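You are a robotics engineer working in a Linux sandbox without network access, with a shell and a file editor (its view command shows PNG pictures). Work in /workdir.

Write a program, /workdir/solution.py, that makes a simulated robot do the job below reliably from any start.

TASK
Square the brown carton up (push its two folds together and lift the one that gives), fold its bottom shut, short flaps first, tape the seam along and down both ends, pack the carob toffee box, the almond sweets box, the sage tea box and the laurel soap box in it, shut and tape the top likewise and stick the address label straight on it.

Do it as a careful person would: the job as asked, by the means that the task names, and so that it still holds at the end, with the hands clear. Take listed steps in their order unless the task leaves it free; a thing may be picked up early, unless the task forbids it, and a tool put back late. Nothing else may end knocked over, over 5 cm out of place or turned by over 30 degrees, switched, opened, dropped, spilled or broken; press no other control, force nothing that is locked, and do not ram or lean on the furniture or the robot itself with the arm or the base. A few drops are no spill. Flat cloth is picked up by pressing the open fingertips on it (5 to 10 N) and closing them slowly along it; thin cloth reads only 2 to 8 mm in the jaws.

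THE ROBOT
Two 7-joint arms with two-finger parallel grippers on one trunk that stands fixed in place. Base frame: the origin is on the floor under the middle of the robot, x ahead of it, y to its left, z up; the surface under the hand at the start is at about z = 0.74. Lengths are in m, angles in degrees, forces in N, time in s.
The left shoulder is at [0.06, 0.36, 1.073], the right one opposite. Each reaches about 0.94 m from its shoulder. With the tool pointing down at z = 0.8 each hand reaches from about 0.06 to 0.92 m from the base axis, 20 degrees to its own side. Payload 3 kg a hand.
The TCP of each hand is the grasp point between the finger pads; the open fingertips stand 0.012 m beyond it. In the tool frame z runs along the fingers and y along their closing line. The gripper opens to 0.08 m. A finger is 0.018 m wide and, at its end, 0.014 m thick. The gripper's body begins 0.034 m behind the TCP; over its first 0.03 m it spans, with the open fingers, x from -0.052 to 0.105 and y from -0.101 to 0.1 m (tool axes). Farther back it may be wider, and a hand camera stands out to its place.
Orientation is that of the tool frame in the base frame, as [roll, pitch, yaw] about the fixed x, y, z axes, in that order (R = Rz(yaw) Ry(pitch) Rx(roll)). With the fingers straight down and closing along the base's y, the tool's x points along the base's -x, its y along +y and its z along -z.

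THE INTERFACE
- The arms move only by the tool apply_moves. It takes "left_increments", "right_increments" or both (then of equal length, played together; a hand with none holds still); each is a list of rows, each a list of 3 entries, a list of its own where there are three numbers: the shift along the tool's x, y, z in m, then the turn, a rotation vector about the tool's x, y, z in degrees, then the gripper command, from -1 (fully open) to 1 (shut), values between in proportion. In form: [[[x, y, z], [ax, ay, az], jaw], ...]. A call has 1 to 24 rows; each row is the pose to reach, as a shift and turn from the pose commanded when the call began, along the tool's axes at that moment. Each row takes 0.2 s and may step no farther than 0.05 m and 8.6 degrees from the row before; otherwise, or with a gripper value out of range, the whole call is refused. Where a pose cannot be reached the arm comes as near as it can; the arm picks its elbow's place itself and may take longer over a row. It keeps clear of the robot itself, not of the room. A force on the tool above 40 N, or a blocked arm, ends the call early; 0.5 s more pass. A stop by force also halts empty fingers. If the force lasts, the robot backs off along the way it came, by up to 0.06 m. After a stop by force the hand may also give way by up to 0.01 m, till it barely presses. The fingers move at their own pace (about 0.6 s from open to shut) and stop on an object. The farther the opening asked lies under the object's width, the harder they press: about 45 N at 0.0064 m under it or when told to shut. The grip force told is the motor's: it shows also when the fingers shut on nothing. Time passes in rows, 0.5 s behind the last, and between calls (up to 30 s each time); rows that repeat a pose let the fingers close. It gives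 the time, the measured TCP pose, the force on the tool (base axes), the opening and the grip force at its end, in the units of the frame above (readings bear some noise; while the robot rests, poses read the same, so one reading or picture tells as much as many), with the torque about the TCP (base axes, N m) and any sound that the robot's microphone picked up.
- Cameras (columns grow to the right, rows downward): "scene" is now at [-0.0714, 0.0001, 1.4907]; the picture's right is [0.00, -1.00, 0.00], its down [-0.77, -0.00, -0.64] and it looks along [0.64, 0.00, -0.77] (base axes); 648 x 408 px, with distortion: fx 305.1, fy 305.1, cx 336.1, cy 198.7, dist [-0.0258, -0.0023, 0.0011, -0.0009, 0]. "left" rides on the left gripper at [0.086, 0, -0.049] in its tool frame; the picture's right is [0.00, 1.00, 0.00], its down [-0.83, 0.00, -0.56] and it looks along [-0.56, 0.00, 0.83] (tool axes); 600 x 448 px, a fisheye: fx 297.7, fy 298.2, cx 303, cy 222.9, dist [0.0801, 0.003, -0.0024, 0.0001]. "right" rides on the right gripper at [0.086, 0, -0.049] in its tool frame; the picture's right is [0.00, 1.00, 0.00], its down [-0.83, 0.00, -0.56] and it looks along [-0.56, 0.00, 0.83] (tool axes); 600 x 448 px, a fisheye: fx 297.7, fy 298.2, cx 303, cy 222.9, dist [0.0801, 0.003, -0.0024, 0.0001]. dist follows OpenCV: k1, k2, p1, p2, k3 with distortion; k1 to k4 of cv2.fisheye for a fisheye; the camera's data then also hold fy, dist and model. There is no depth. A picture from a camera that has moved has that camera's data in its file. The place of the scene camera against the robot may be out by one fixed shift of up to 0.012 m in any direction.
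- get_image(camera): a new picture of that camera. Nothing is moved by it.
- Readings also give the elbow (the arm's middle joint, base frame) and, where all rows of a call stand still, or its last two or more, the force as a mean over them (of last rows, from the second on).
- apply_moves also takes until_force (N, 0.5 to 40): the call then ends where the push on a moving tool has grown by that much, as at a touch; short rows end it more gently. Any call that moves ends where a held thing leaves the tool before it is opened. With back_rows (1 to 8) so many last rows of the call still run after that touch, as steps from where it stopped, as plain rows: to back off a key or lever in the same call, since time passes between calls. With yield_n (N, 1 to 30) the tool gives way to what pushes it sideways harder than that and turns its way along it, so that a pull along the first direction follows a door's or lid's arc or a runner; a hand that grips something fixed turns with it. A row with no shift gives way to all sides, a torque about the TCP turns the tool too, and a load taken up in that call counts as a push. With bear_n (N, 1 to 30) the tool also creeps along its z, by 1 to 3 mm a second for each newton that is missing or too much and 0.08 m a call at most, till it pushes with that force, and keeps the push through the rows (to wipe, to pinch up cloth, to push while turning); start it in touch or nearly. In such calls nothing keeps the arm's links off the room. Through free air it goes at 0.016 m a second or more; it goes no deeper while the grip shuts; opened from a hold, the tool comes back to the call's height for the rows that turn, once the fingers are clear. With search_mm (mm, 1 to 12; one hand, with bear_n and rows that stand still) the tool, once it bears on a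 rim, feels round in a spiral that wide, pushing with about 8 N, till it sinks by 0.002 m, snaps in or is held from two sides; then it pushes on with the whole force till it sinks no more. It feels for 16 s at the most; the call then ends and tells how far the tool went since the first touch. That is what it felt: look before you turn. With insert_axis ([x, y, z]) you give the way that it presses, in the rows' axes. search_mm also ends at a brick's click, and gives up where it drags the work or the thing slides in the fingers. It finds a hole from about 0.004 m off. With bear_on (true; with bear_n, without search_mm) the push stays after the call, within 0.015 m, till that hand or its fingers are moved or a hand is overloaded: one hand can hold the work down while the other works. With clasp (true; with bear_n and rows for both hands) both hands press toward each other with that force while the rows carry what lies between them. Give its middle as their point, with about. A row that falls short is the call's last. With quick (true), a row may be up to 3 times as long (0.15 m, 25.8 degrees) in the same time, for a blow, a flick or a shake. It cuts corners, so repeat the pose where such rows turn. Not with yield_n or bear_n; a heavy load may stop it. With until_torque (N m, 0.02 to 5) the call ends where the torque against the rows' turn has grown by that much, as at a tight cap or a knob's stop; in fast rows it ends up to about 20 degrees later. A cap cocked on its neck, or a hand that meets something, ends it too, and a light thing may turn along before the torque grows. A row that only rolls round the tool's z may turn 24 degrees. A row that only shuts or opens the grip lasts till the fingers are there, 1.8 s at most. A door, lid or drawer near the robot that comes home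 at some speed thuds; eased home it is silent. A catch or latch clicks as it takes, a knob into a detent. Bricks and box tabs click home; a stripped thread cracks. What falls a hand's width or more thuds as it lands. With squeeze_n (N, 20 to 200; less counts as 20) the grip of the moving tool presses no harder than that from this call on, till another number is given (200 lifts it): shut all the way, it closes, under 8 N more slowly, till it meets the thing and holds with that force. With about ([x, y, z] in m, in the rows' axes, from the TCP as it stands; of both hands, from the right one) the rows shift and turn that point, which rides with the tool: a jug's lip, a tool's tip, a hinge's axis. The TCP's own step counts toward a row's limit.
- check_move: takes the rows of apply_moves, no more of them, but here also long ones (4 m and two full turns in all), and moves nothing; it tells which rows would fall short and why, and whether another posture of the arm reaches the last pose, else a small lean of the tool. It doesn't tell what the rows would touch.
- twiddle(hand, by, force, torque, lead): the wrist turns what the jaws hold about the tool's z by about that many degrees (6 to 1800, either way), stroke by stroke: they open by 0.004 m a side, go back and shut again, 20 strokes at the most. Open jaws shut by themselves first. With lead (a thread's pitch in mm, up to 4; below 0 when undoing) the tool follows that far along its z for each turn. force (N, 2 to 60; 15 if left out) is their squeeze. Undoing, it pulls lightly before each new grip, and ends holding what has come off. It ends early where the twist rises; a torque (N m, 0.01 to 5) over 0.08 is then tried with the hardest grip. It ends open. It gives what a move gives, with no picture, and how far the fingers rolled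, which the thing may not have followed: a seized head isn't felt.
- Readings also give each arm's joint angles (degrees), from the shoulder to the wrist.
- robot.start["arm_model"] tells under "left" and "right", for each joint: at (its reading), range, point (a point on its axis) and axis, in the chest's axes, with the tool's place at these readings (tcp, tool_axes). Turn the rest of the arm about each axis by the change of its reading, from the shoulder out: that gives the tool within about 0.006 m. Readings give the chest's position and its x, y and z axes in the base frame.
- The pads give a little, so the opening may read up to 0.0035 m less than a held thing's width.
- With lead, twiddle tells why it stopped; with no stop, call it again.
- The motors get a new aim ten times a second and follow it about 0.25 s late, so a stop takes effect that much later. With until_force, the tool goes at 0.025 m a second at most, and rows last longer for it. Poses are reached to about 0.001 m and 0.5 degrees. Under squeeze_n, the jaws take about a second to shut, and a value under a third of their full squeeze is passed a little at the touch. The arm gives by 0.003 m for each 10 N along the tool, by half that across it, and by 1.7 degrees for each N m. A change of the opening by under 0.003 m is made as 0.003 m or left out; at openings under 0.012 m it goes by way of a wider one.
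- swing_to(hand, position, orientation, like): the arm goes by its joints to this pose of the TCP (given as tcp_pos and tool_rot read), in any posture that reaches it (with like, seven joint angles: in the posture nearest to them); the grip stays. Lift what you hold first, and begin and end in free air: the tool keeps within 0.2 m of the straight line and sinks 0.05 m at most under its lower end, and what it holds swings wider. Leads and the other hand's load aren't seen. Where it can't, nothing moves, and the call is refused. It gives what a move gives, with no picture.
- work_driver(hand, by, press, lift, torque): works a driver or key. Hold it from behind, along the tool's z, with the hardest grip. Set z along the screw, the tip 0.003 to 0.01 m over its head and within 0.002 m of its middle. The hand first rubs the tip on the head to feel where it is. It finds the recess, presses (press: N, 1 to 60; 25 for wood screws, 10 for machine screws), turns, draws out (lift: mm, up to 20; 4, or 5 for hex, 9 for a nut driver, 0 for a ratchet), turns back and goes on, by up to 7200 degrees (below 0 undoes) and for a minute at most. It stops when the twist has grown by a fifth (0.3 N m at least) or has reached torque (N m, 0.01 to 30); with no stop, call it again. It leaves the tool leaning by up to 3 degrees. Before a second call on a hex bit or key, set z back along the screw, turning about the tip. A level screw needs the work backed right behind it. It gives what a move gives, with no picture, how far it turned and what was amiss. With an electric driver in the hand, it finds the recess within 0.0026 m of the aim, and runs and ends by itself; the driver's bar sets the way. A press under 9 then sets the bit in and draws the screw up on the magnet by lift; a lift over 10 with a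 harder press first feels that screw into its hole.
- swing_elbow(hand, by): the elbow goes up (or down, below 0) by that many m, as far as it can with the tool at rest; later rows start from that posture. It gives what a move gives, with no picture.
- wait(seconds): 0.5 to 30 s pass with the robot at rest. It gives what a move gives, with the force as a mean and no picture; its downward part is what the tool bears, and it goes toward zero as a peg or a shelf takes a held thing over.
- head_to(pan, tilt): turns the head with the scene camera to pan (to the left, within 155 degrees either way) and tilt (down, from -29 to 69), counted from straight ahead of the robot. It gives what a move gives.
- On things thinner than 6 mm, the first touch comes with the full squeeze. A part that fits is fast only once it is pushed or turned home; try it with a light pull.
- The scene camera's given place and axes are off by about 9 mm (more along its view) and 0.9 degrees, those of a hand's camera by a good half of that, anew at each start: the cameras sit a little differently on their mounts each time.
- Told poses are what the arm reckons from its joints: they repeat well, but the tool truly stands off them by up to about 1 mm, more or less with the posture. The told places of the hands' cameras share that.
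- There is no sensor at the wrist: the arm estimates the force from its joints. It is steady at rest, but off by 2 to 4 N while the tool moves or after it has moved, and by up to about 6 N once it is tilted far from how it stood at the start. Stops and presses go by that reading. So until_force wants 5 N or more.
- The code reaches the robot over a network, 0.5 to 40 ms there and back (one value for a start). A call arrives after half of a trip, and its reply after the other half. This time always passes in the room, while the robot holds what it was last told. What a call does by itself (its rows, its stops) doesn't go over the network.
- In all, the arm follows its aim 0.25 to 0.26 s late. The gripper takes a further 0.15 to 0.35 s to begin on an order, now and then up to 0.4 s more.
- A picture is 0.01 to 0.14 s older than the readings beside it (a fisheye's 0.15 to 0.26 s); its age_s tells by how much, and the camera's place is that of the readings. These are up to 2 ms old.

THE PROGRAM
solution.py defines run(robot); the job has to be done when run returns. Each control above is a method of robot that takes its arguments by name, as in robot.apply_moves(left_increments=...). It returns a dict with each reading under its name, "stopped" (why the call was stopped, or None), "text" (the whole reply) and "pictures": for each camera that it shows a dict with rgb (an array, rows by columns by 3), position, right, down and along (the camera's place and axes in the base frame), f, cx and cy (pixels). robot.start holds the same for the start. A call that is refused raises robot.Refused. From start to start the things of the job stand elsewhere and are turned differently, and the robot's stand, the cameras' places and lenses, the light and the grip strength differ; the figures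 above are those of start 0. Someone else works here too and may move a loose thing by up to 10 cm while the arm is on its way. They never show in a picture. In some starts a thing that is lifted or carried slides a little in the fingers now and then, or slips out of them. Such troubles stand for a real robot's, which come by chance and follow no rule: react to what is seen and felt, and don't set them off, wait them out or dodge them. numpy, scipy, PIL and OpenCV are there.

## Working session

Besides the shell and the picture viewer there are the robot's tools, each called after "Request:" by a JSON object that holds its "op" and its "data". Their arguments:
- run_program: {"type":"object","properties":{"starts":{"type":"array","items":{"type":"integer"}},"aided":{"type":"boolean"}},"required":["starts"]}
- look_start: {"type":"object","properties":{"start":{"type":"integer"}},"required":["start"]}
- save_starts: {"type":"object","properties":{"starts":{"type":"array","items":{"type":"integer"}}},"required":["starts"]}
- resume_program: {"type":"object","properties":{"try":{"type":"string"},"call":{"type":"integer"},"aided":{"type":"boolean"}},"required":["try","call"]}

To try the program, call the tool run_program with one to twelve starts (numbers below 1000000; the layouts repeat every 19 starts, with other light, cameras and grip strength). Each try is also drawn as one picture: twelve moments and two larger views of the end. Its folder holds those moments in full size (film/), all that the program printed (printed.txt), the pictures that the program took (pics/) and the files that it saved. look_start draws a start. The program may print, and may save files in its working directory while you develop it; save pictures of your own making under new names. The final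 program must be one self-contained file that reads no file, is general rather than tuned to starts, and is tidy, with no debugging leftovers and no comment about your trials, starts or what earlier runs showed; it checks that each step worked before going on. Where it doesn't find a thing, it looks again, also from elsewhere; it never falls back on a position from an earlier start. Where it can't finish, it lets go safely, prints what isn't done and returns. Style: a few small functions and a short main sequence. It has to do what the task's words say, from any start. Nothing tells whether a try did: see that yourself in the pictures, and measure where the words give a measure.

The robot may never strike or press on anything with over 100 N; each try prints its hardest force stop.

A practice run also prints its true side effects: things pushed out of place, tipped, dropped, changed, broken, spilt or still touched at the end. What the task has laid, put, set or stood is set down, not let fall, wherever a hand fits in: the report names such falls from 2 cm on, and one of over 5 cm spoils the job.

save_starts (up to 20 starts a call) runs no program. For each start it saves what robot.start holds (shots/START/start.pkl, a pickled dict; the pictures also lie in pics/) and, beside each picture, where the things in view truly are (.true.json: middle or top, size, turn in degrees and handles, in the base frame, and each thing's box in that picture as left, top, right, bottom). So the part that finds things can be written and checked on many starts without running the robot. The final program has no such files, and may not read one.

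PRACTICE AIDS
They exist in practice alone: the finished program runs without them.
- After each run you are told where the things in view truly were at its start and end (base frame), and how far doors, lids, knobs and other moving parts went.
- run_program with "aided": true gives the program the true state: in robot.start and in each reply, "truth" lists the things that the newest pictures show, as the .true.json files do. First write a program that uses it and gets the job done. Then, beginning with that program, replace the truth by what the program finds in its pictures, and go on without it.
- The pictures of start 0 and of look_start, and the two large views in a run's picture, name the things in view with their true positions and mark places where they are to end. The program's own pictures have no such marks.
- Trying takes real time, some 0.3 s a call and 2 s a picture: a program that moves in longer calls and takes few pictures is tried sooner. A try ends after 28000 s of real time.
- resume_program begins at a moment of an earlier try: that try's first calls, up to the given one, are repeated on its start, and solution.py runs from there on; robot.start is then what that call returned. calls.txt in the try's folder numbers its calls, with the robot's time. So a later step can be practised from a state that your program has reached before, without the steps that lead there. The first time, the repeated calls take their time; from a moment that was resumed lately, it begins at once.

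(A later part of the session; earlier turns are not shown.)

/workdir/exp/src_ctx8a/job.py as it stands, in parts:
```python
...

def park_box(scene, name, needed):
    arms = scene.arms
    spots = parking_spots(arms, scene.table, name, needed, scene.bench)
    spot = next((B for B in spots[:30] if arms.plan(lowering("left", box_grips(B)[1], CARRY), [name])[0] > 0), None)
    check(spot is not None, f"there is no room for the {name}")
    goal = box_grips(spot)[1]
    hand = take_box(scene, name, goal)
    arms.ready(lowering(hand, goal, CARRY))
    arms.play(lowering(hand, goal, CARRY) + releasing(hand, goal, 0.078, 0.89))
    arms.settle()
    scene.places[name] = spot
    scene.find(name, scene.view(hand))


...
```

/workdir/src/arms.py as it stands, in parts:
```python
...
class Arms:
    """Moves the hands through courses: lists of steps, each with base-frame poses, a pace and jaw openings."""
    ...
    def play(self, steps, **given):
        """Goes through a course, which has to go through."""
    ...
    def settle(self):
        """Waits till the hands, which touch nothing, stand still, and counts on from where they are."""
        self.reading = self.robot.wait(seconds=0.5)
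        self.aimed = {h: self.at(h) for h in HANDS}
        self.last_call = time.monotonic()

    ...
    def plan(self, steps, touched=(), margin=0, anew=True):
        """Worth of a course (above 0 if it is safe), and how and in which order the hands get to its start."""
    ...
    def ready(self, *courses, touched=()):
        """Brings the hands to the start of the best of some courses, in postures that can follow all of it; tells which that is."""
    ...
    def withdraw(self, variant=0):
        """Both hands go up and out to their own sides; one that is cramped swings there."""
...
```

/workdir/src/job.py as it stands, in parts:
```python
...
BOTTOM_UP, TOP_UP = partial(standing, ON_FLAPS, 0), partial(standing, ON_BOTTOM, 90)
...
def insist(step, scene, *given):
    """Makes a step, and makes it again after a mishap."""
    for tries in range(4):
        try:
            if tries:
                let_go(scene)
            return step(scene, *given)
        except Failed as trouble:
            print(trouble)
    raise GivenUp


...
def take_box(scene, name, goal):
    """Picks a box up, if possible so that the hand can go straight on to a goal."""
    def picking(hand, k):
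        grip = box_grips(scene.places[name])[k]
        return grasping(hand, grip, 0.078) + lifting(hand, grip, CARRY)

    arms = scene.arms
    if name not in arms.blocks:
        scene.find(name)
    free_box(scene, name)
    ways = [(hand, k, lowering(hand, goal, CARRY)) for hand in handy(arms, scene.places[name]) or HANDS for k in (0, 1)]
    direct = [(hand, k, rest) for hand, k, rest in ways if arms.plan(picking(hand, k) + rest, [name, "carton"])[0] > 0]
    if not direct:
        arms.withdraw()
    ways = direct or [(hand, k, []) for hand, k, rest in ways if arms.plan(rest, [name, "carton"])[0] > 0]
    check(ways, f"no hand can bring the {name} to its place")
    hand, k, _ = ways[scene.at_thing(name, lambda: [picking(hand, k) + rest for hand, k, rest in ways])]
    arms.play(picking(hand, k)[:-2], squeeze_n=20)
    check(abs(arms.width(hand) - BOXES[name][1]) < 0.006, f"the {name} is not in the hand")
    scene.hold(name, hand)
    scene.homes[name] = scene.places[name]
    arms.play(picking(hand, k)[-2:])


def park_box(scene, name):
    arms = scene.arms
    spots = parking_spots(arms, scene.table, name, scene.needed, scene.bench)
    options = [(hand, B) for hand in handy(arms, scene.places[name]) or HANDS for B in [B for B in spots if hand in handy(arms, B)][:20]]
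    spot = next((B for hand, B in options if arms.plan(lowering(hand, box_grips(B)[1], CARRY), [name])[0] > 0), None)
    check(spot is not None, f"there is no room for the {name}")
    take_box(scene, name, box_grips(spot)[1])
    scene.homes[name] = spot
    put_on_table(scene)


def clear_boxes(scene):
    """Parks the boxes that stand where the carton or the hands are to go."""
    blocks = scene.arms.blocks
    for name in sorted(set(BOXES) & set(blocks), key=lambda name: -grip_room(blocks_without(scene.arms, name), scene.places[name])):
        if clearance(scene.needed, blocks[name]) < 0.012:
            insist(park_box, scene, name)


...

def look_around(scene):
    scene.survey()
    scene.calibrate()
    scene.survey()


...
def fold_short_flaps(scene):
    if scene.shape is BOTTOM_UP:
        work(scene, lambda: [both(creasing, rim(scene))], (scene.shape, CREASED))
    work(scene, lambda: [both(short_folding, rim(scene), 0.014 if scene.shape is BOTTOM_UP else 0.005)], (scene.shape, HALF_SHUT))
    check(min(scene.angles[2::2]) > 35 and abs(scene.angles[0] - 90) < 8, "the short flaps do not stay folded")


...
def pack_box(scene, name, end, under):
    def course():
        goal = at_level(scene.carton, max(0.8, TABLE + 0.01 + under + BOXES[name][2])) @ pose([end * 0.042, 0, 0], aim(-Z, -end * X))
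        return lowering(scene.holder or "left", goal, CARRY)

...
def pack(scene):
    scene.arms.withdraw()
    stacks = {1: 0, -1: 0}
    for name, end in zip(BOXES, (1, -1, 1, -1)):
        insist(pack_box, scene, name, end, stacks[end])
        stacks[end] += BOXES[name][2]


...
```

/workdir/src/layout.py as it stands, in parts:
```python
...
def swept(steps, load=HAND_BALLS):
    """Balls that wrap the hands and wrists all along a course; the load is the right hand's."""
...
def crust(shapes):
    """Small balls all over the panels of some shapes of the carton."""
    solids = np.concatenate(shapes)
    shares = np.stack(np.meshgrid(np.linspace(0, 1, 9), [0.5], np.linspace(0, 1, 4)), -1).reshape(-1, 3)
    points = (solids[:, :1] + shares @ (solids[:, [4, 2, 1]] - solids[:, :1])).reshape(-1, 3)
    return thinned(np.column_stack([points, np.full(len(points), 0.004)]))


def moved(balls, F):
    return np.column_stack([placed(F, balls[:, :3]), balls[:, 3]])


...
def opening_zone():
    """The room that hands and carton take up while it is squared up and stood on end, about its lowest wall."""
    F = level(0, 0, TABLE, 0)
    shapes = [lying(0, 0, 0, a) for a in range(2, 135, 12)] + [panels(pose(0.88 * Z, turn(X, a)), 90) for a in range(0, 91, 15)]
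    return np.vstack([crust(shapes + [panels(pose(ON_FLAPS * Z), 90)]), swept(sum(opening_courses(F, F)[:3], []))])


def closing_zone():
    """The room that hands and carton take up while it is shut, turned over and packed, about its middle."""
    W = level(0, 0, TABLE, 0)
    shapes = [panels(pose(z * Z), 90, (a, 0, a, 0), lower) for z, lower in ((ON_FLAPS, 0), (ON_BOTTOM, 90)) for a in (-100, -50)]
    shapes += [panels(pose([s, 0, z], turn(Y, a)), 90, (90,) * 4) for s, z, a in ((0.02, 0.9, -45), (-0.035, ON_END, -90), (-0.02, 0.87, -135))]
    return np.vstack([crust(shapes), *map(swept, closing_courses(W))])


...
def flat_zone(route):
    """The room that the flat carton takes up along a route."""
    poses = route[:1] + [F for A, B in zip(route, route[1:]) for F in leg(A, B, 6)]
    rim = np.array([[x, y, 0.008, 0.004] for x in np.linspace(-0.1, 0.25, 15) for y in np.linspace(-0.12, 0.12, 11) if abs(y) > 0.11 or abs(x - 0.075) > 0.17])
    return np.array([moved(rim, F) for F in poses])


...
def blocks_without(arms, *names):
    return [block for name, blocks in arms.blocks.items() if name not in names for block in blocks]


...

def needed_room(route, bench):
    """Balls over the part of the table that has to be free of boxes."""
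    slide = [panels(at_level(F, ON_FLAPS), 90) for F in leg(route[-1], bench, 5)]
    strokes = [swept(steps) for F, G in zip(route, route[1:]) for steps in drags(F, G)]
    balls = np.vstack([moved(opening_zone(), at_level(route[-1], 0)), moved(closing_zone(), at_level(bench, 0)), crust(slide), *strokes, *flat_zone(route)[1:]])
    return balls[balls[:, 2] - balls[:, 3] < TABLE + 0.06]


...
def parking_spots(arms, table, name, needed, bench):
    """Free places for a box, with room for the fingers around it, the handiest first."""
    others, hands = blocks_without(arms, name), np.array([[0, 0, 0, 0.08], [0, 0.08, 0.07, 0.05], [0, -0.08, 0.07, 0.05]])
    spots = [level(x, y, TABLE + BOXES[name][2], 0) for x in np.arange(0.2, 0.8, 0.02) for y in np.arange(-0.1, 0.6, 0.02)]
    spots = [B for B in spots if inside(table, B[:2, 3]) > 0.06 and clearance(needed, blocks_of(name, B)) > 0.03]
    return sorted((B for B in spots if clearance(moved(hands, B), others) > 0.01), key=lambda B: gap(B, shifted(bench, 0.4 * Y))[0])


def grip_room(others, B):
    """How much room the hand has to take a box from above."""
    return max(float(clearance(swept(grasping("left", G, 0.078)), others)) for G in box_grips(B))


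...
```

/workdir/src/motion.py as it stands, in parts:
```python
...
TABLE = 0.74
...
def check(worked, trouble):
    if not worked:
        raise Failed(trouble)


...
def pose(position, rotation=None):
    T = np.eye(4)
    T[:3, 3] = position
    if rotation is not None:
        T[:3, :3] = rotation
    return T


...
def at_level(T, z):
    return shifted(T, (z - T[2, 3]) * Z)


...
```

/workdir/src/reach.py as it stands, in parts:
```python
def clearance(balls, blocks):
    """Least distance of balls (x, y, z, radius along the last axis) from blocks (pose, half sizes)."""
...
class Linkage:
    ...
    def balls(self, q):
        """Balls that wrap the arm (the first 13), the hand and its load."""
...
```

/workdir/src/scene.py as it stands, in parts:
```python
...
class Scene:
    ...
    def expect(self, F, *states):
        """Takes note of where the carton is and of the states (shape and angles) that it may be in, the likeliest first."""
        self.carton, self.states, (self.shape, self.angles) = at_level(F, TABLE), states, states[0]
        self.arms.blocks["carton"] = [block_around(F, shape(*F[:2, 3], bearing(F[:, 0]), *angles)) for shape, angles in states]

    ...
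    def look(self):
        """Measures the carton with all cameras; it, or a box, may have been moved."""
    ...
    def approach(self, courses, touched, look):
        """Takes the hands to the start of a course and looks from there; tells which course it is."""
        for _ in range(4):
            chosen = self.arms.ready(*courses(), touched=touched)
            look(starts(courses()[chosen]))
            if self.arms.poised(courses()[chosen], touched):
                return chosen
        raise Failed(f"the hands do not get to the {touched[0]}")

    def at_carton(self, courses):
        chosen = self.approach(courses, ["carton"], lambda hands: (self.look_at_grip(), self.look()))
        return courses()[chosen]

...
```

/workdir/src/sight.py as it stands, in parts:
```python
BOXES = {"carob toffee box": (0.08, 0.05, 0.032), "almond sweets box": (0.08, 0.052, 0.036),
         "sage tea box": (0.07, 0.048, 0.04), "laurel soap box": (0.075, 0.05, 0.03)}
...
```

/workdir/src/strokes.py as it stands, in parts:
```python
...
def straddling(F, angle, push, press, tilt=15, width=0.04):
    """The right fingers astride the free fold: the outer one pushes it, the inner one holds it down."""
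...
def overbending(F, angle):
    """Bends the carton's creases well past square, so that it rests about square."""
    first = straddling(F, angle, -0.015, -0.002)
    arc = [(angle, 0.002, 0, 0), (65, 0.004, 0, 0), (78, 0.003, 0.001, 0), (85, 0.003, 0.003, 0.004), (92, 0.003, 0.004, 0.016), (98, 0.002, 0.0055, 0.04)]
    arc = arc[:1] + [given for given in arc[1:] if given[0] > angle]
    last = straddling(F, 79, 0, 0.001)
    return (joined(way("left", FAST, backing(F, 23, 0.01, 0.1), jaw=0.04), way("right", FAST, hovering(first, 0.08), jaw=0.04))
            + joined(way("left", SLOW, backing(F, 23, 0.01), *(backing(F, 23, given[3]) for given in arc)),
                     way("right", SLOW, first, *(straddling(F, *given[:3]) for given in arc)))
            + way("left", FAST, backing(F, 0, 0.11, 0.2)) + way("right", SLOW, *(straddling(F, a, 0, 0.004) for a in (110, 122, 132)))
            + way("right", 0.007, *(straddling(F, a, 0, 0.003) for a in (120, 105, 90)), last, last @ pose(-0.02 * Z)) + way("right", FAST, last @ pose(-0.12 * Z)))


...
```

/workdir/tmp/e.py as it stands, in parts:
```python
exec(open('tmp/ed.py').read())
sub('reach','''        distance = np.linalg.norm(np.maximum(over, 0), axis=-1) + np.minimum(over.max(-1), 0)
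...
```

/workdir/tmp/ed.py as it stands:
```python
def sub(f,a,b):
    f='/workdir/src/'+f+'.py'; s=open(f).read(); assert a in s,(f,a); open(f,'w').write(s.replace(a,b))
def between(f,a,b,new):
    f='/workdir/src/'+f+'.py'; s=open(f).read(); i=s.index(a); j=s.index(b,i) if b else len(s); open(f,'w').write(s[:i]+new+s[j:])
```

```bash
cd /workdir && cat > tmp/e1.py <<'EOF'
exec(open('tmp/ed.py').read())
sub('strokes',"first = straddling(F, angle, -0.015, -0.002)","first = straddling(F, angle, -0.015, 0.004)")
sub('strokes',"arc = [(angle, 0.002, 0, 0), (65, 0.004, 0, 0), (78,","arc = [(angle, 0.003, 0.006, 0), (45, 0.006, 0.005, 0), (65, 0.004, 0.001, 0), (78,")
between('job','def clear_boxes(scene):','def look_around', '''def clear_boxes(scene, steps):
    """Parks the boxes that stand where the carton or the hands are to go."""
    blocks, needed = scene.arms.blocks, np.vstack([scene.needed, low_down(swept(steps)) - [0, 0, 0, 0.008]])
    for name in sorted(set(BOXES) & set(blocks), key=lambda name: -grip_room(blocks_without(scene.arms, name), scene.places[name])):
        if clearance(needed, blocks[name]) < 0.012:
            insist(park_box, scene, name, needed)


def work(scene, courses, *states, goal=None, play=Arms.play):
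    """Goes through one of some courses on the carton, then looks whether it is in one of the states that this leads to or as it was."""
    clear_boxes(scene, courses()[0])
    steps = scene.at_carton(courses)
    before = scene.shape, scene.angles
    scene.expect(scene.carton, before, *states)
    play(scene.arms, steps)
    scene.arms.settle()
    scene.expect(scene.carton if goal is None else goal, *states, before)
    scene.look()


''')
sub('job',"def park_box(scene, name):","def park_box(scene, name, needed):")
sub('job',"parking_spots(arms, scene.table, name, scene.needed, scene.bench)","parking_spots(arms, scene.table, name, needed, scene.bench)")
sub('layout','''def needed_room(route, bench):''','''def low_down(balls):
    return balls[balls[:, 2] - balls[:, 3] < TABLE + 0.06]


def needed_room(route, bench):''')
sub('layout','''    balls = np.vstack([moved(opening_zone(), at_level(route[-1], 0)), moved(closing_zone(), at_level(bench, 0)), crust(slide), *strokes, *flat_zone(route)[1:]])
    return balls[balls[:, 2] - balls[:, 3] < TABLE + 0.06]
''','''    return low_down(np.vstack([moved(opening_zone(), at_level(route[-1], 0)), moved(closing_zone(), at_level(bench, 0)), crust(slide), *strokes, *flat_zone(route)[1:]]))
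''')
sub('job',"zip(BOXES, (1, -1, 1, -1))","zip(BOXES, (1, 1, -1, -1))")
sub('job',"pose([end * 0.042, 0, 0]","pose([end * 0.043, 0, 0]")
sub('job',"0.014 if scene.shape is BOTTOM_UP else 0.005","0.014 if scene.shape is BOTTOM_UP else 0.003")
sub('scene','''        for _ in range(4):
            chosen = self.arms.ready(*courses(), touched=touched)
''','''        for tries in range(4):
            if tries > 1:
                self.arms.withdraw(tries - 2)
            chosen = self.arms.ready(*courses(), touched=touched)
''')
sub('job','''if arms.plan(rest, [name, "carton"])[0] > 0]
    check(ways''','''if arms.plan(rest, [name, "carton"], -0.1)[0] > 0]
    check(ways''')
EOF
python3 tmp/e1.py && grep -n "^BOXES" -A3 src/*.py && cat src/sight.py
```

```text
src/sight.py:3:BOXES = {"carob toffee box": (0.08, 0.05, 0.032), "almond sweets box": (0.08, 0.052, 0.036),
src/sight.py-4-         "sage tea box": (0.07, 0.048, 0.04), "laurel soap box": (0.075, 0.05, 0.03)}
src/sight.py-5-LABEL_HEIGHT, GUN_HEIGHT = 0.815, 0.769
src/sight.py-6-GRID = np.stack(np.meshgrid(np.arange(0.1, 1.2, 0.005), np.arange(-1.0, 0.8, 0.005), [TABLE], indexing="ij"), -1)[:, :, 0]


BOXES = {"carob toffee box": (0.08, 0.05, 0.032), "almond sweets box": (0.08, 0.052, 0.036),
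         "sage tea box": (0.07, 0.048, 0.04), "laurel soap box": (0.075, 0.05, 0.03)}
LABEL_HEIGHT, GUN_HEIGHT = 0.815, 0.769
GRID = np.stack(np.meshgrid(np.arange(0.1, 1.2, 0.005), np.arange(-1.0, 0.8, 0.005), [TABLE], indexing="ij"), -1)[:, :, 0]


def white_patches(view, z, length, width, slack):
    """Poses of the white patches of about a size, the best match first."""
    white = (view.light > 0.2) & (view.mask("table") == 0)
    found = [(max(abs(a / length - 1), abs(b / width - 1)), T) for T, a, b in view.blobs(white.astype(np.uint8), z)]
    return [T for off, T in sorted(found, key=lambda patch: patch[0]) if off < slack]


def find_box(view, name, slack=0.16, floor=TABLE):
    """The middle of a box's top, known by the white oval on it and the colour around that."""
    length, width, height = BOXES[name]
    ring = [[r * length * np.cos(a), r * width * np.sin(a), 0] for r in (0.48, 0.55, 0.62, 0.7) for a in np.arange(0, 6.28, 0.2)]
    for T in white_patches(view, floor + height, 0.89 * length, 0.76 * width, slack):
        votes = {other: view.sample(view.mask(other), placed(T, ring)).sum() for other in BOXES}
        if max(votes, key=votes.get) == name and votes[name] > 6:
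            return T


def find_label(view, slack=0.12):
    """The middle of the label on its feeder, x toward the feeder's back."""
    for T in white_patches(view, LABEL_HEIGHT, 0.132, 0.088, slack):
        behind, before = (np.median(view.sample(view.light, placed(T, [[s * 0.068, y, 0] for y in (-0.02, 0, 0.02)]))) for s in (1, -1))
        if min(behind, before) < -0.3:
            return T if T[0, 0] > 0 else T @ level(0, 0, 0, 180)


def match_label(view, near):
    """The pose near another at which the label's rim shows best, white within and darker without."""
    def rim(out):
        return ([[x, g * (0.038 + out), 0] for x in np.linspace(-0.03, 0.05, 9) for g in (1, -1)]
                + [[0.057 + out, y, 0] for y in np.linspace(-0.03, 0.03, 9)])

    shifts = np.arange(-0.021, 0.022, 0.003)
    tries = [near @ level(x, y, 0, yaw) for x in shifts for y in shifts for yaw in range(-24, 25, 2)]
    inner, outer = (view.sample(view.light, np.array([placed(T, rim(out)) for T in tries])) for out in (-0.002, 0.002))
    shown = np.clip((inner - outer) / 0.3, 0, 1).mean(1)
    best = [T for T, share in zip(tries, shown) if share > max(0.6, shown.max() - 0.03)]
    return reduce(lambda mean, k: blend(mean, best[k], 1 / (k + 1)), range(len(best)), near) if best else None


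def find_label_grip(view, tool, grip):
    """The turn and shift of the hand with which the label in it hangs true; it may have slid."""
    usual = tool @ np.linalg.inv(grip)
    hanging = level(*usual[:3, 3], bearing(usual[:, 2])) @ pose([0.034, 0, -0.048], turn(Y, 57))
    found = match_label(view, hanging)
    if found is not None:
        off = np.linalg.inv(hanging) @ found
        return np.linalg.inv(usual) @ hanging @ np.linalg.inv(level(0, off[1, 3], 0, bearing(off[:, 0]))) @ np.linalg.inv(hanging) @ tool


def find_gun(view):
    """The tape gun lying on its side, known by its round red hub and its red handle."""
    red = view.mask("red")
    for hub, a, b in view.blobs(red, GUN_HEIGHT + 0.026):
        if 0.058 < b <= a < 0.082:
            points = view.at_height(view.rays(np.argwhere(cv2.erode(red, np.ones((2, 2))))[:, ::-1] - 0.5), GUN_HEIGHT + 0.005) - hub[:3, 3]
            points = points[np.abs(np.hypot(*points.T[:2]) - 0.13) < 0.06, :2]
            if len(points) > 30:
                middle = np.median(points, 0)
                yaw = bearing(-middle) - np.degrees(np.arcsin(0.026 / np.linalg.norm(middle)))
                return level(*hub[:2, 3], GUN_HEIGHT, yaw) @ pose([-0.037, -0.009, 0])


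def find_grip(view, tool):
    """The hand's pose on the tape gun, which may have slid; the wider its red handle looks, the nearer it is to the hand's camera."""
    r, g, b = view.rgb.transpose(2, 0, 1)
    parts = cv2.connectedComponents(((r > 1.45 * np.maximum(g, b)) & (g < 1.3 * b + 4)).astype(np.uint8))[1]
    handle = parts == max(1, parts[200, 303])
    rows = [row for row in range(60, 260, 8) if handle[row].sum() > 30 and parts[200, 303]]
    if len(rows) > 12:
        eye = GRIP @ np.linalg.inv(tool) @ view.pose
        one, other = (view.rays([[np.flatnonzero(handle[row])[end], row] for row in rows]) @ eye[:3, :3].T for end in (0, -1))
        points = eye[:3, 3] + (one + other) * 0.011 / np.abs(other - one)[:, 1:2] - GRIP[:3, 3]
        slope, height = np.polyfit(points[:, 0], points[:, 2], 1)
        return turned(hovering(GRIP, 0.008 - height), GRIP[:3, 3], Y, np.degrees(np.arctan(slope)))


def patches(mask, grain):
    """Outlines in the base frame of the patches of a mask over the grid, without specks up to a size in cells."""
    mask = cv2.morphologyEx(cv2.morphologyEx(mask, cv2.MORPH_CLOSE, np.ones((3, 3))), cv2.MORPH_OPEN, np.ones((grain, grain)))
    rims = cv2.findContours(mask, cv2.RETR_EXTERNAL, cv2.CHAIN_APPROX_SIMPLE)[0]
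    return [GRID[rim[:, 0, 1], rim[:, 0, 0], :2].astype(np.float32) for rim in rims]


def find_table(view):
    """The outline of the table's top."""
    green = [rim for rim in patches(view.sample(view.mask("table"), GRID), 15) if cv2.contourArea(rim) > 0.02]
    return cv2.convexHull(np.vstack(green)) if green else None


def inside(table, point):
    return cv2.pointPolygonTest(table, (float(point[0]), float(point[1])), True)


def find_leaflet(view, table):
    """The middle of the leaflet's foot: the near edge of the large pale patch that stands on the table."""
    pale = view.sample(view.mask("grey") & (view.light > -0.1), GRID)
    pale[pale > 0] = [inside(table, point) > 0.04 for point in GRID[pale > 0]]
    hulls = [cv2.convexHull(rim) for rim in patches(pale, 1)]
    hull = max(hulls, key=cv2.contourArea, default=np.zeros((1, 1, 2), np.float32))
    corners = cv2.approxPolyDP(hull, 0.012, True)[:, 0]
    ends = max(zip(corners, np.roll(corners, 1, 0)), key=lambda ends: ends[1][1] - ends[0][1])
    if ends[1][1] - ends[0][1] > 0.2:
        return level(*np.mean(ends, 0), TABLE, bearing(ends[1] - ends[0]) - 90)


def fit_carton(views, shape, guess, spread):
    """Values of a shape that match the carton's outline, and the share of that which they explain; the scene camera may be a little out."""
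    def misses(values, edges):
        solids = shape(*values[2:])
        return [silhouette_misses(solids + np.r_[values[:2], 0] * (view.camera == "scene"), view.pose, rays) for view, rays in zip(views, edges)]

    around = [view.card[np.hypot(*(view.at_height(view.card, TABLE + 0.05)[:, :2] - guess[:2]).T) < 0.33] for view in views]
    gates = [30 / np.linalg.norm(view.pose[:3, 3] - [*guess[:2], TABLE]) for view in views]
    guess = np.r_[0.0, 0.0, guess]
    near = [rays[miss < gate] for rays, miss, gate in zip(around, misses(guess, around), gates)]
    values = fit(lambda values: np.concatenate(misses(values, near)), guess, np.r_[0.002, 0.002, spread])
    left = np.concatenate(misses(values, around))
    return values[2:], np.sum(np.abs(left) < 2) / max(len(left), 100)


def find_flat(views):
    """The middle of the flat carton's lowest wall, x toward the fold that gives; the slots between the flaps tell which that is."""
    card = np.max([view.sample(view.mask("card"), GRID + 0.01 * Z) for view in views], 0)
    for rim in sorted((r for r in patches(card, 13) if 0.04 < cv2.contourArea(r) < 0.12), key=lambda r: abs(cv2.contourArea(r) - 0.083)):
        middle, sides, yaw = cv2.minAreaRect(rim)
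        slots = [[[0.05 + x, y, 0.012] for x in np.arange(-0.008, 0.009, 0.002)] for y in (-0.1, -0.08, -0.06, 0.06, 0.08, 0.1)]
        options = []
        for yaw in yaw + 90 * (sides[0] < sides[1]) + np.array([0, 180]):
            values, share = fit_carton(views, lambda *v: lying(*v, 2), [*placed(level(*middle, 0, yaw), -0.075 * X)[:2], yaw], [0.05, 0.05, 10])
            F = level(*values[:2], TABLE, values[2])
            options.append((sum(np.ptp(view.sample(view.light, placed(F, slots)), axis=1).sum() for view in views), share, F))
        _, share, F = max(options, key=lambda option: option[0])
        if share > 0.5:
            return F


FINDERS = {"label": find_label, "tape gun": find_gun, **{name: partial(find_box, name=name) for name in BOXES}}


def camera_mounts(views, places):
    """How the cameras really sit on their mounts, from the white patches that they see from many sides."""
    names = ["label", *BOXES]
    seen = [(view, k, FINDERS[name](view, slack=0.09)) for view in views for k, name in enumerate(names)]
    seen = [(view, k, unit(placed(np.linalg.inv(view.pose), T[:3, 3]))) for view, k, T in seen if T is not None]

    def mounts(values):
        return dict(zip(CAMERAS, map(nudge, values[:18].reshape(3, 6))))

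    def misses(values):
        mount, points = mounts(values), np.column_stack([values[18:].reshape(-1, 2), [places[name][2, 3] for name in names]])
        return 1500 * np.concatenate([unit(placed(np.linalg.inv(view.told @ mount[view.camera]), points[k])) - ray for view, k, ray in seen])

    if min(sum(view.camera == camera for view, _, _ in seen) for camera in CAMERAS) < 3:
        raise Failed("the cameras see too little to be set against each other")
    spread = np.r_[np.repeat([0.004, 0.008, 0.004, 0.008, 0.01, 0.012], 3), [0.05] * 10]
    return mounts(fit(misses, np.r_[np.zeros(18), np.ravel([places[name][:2, 3] for name in names])], spread, (30, 3, 1)))
```

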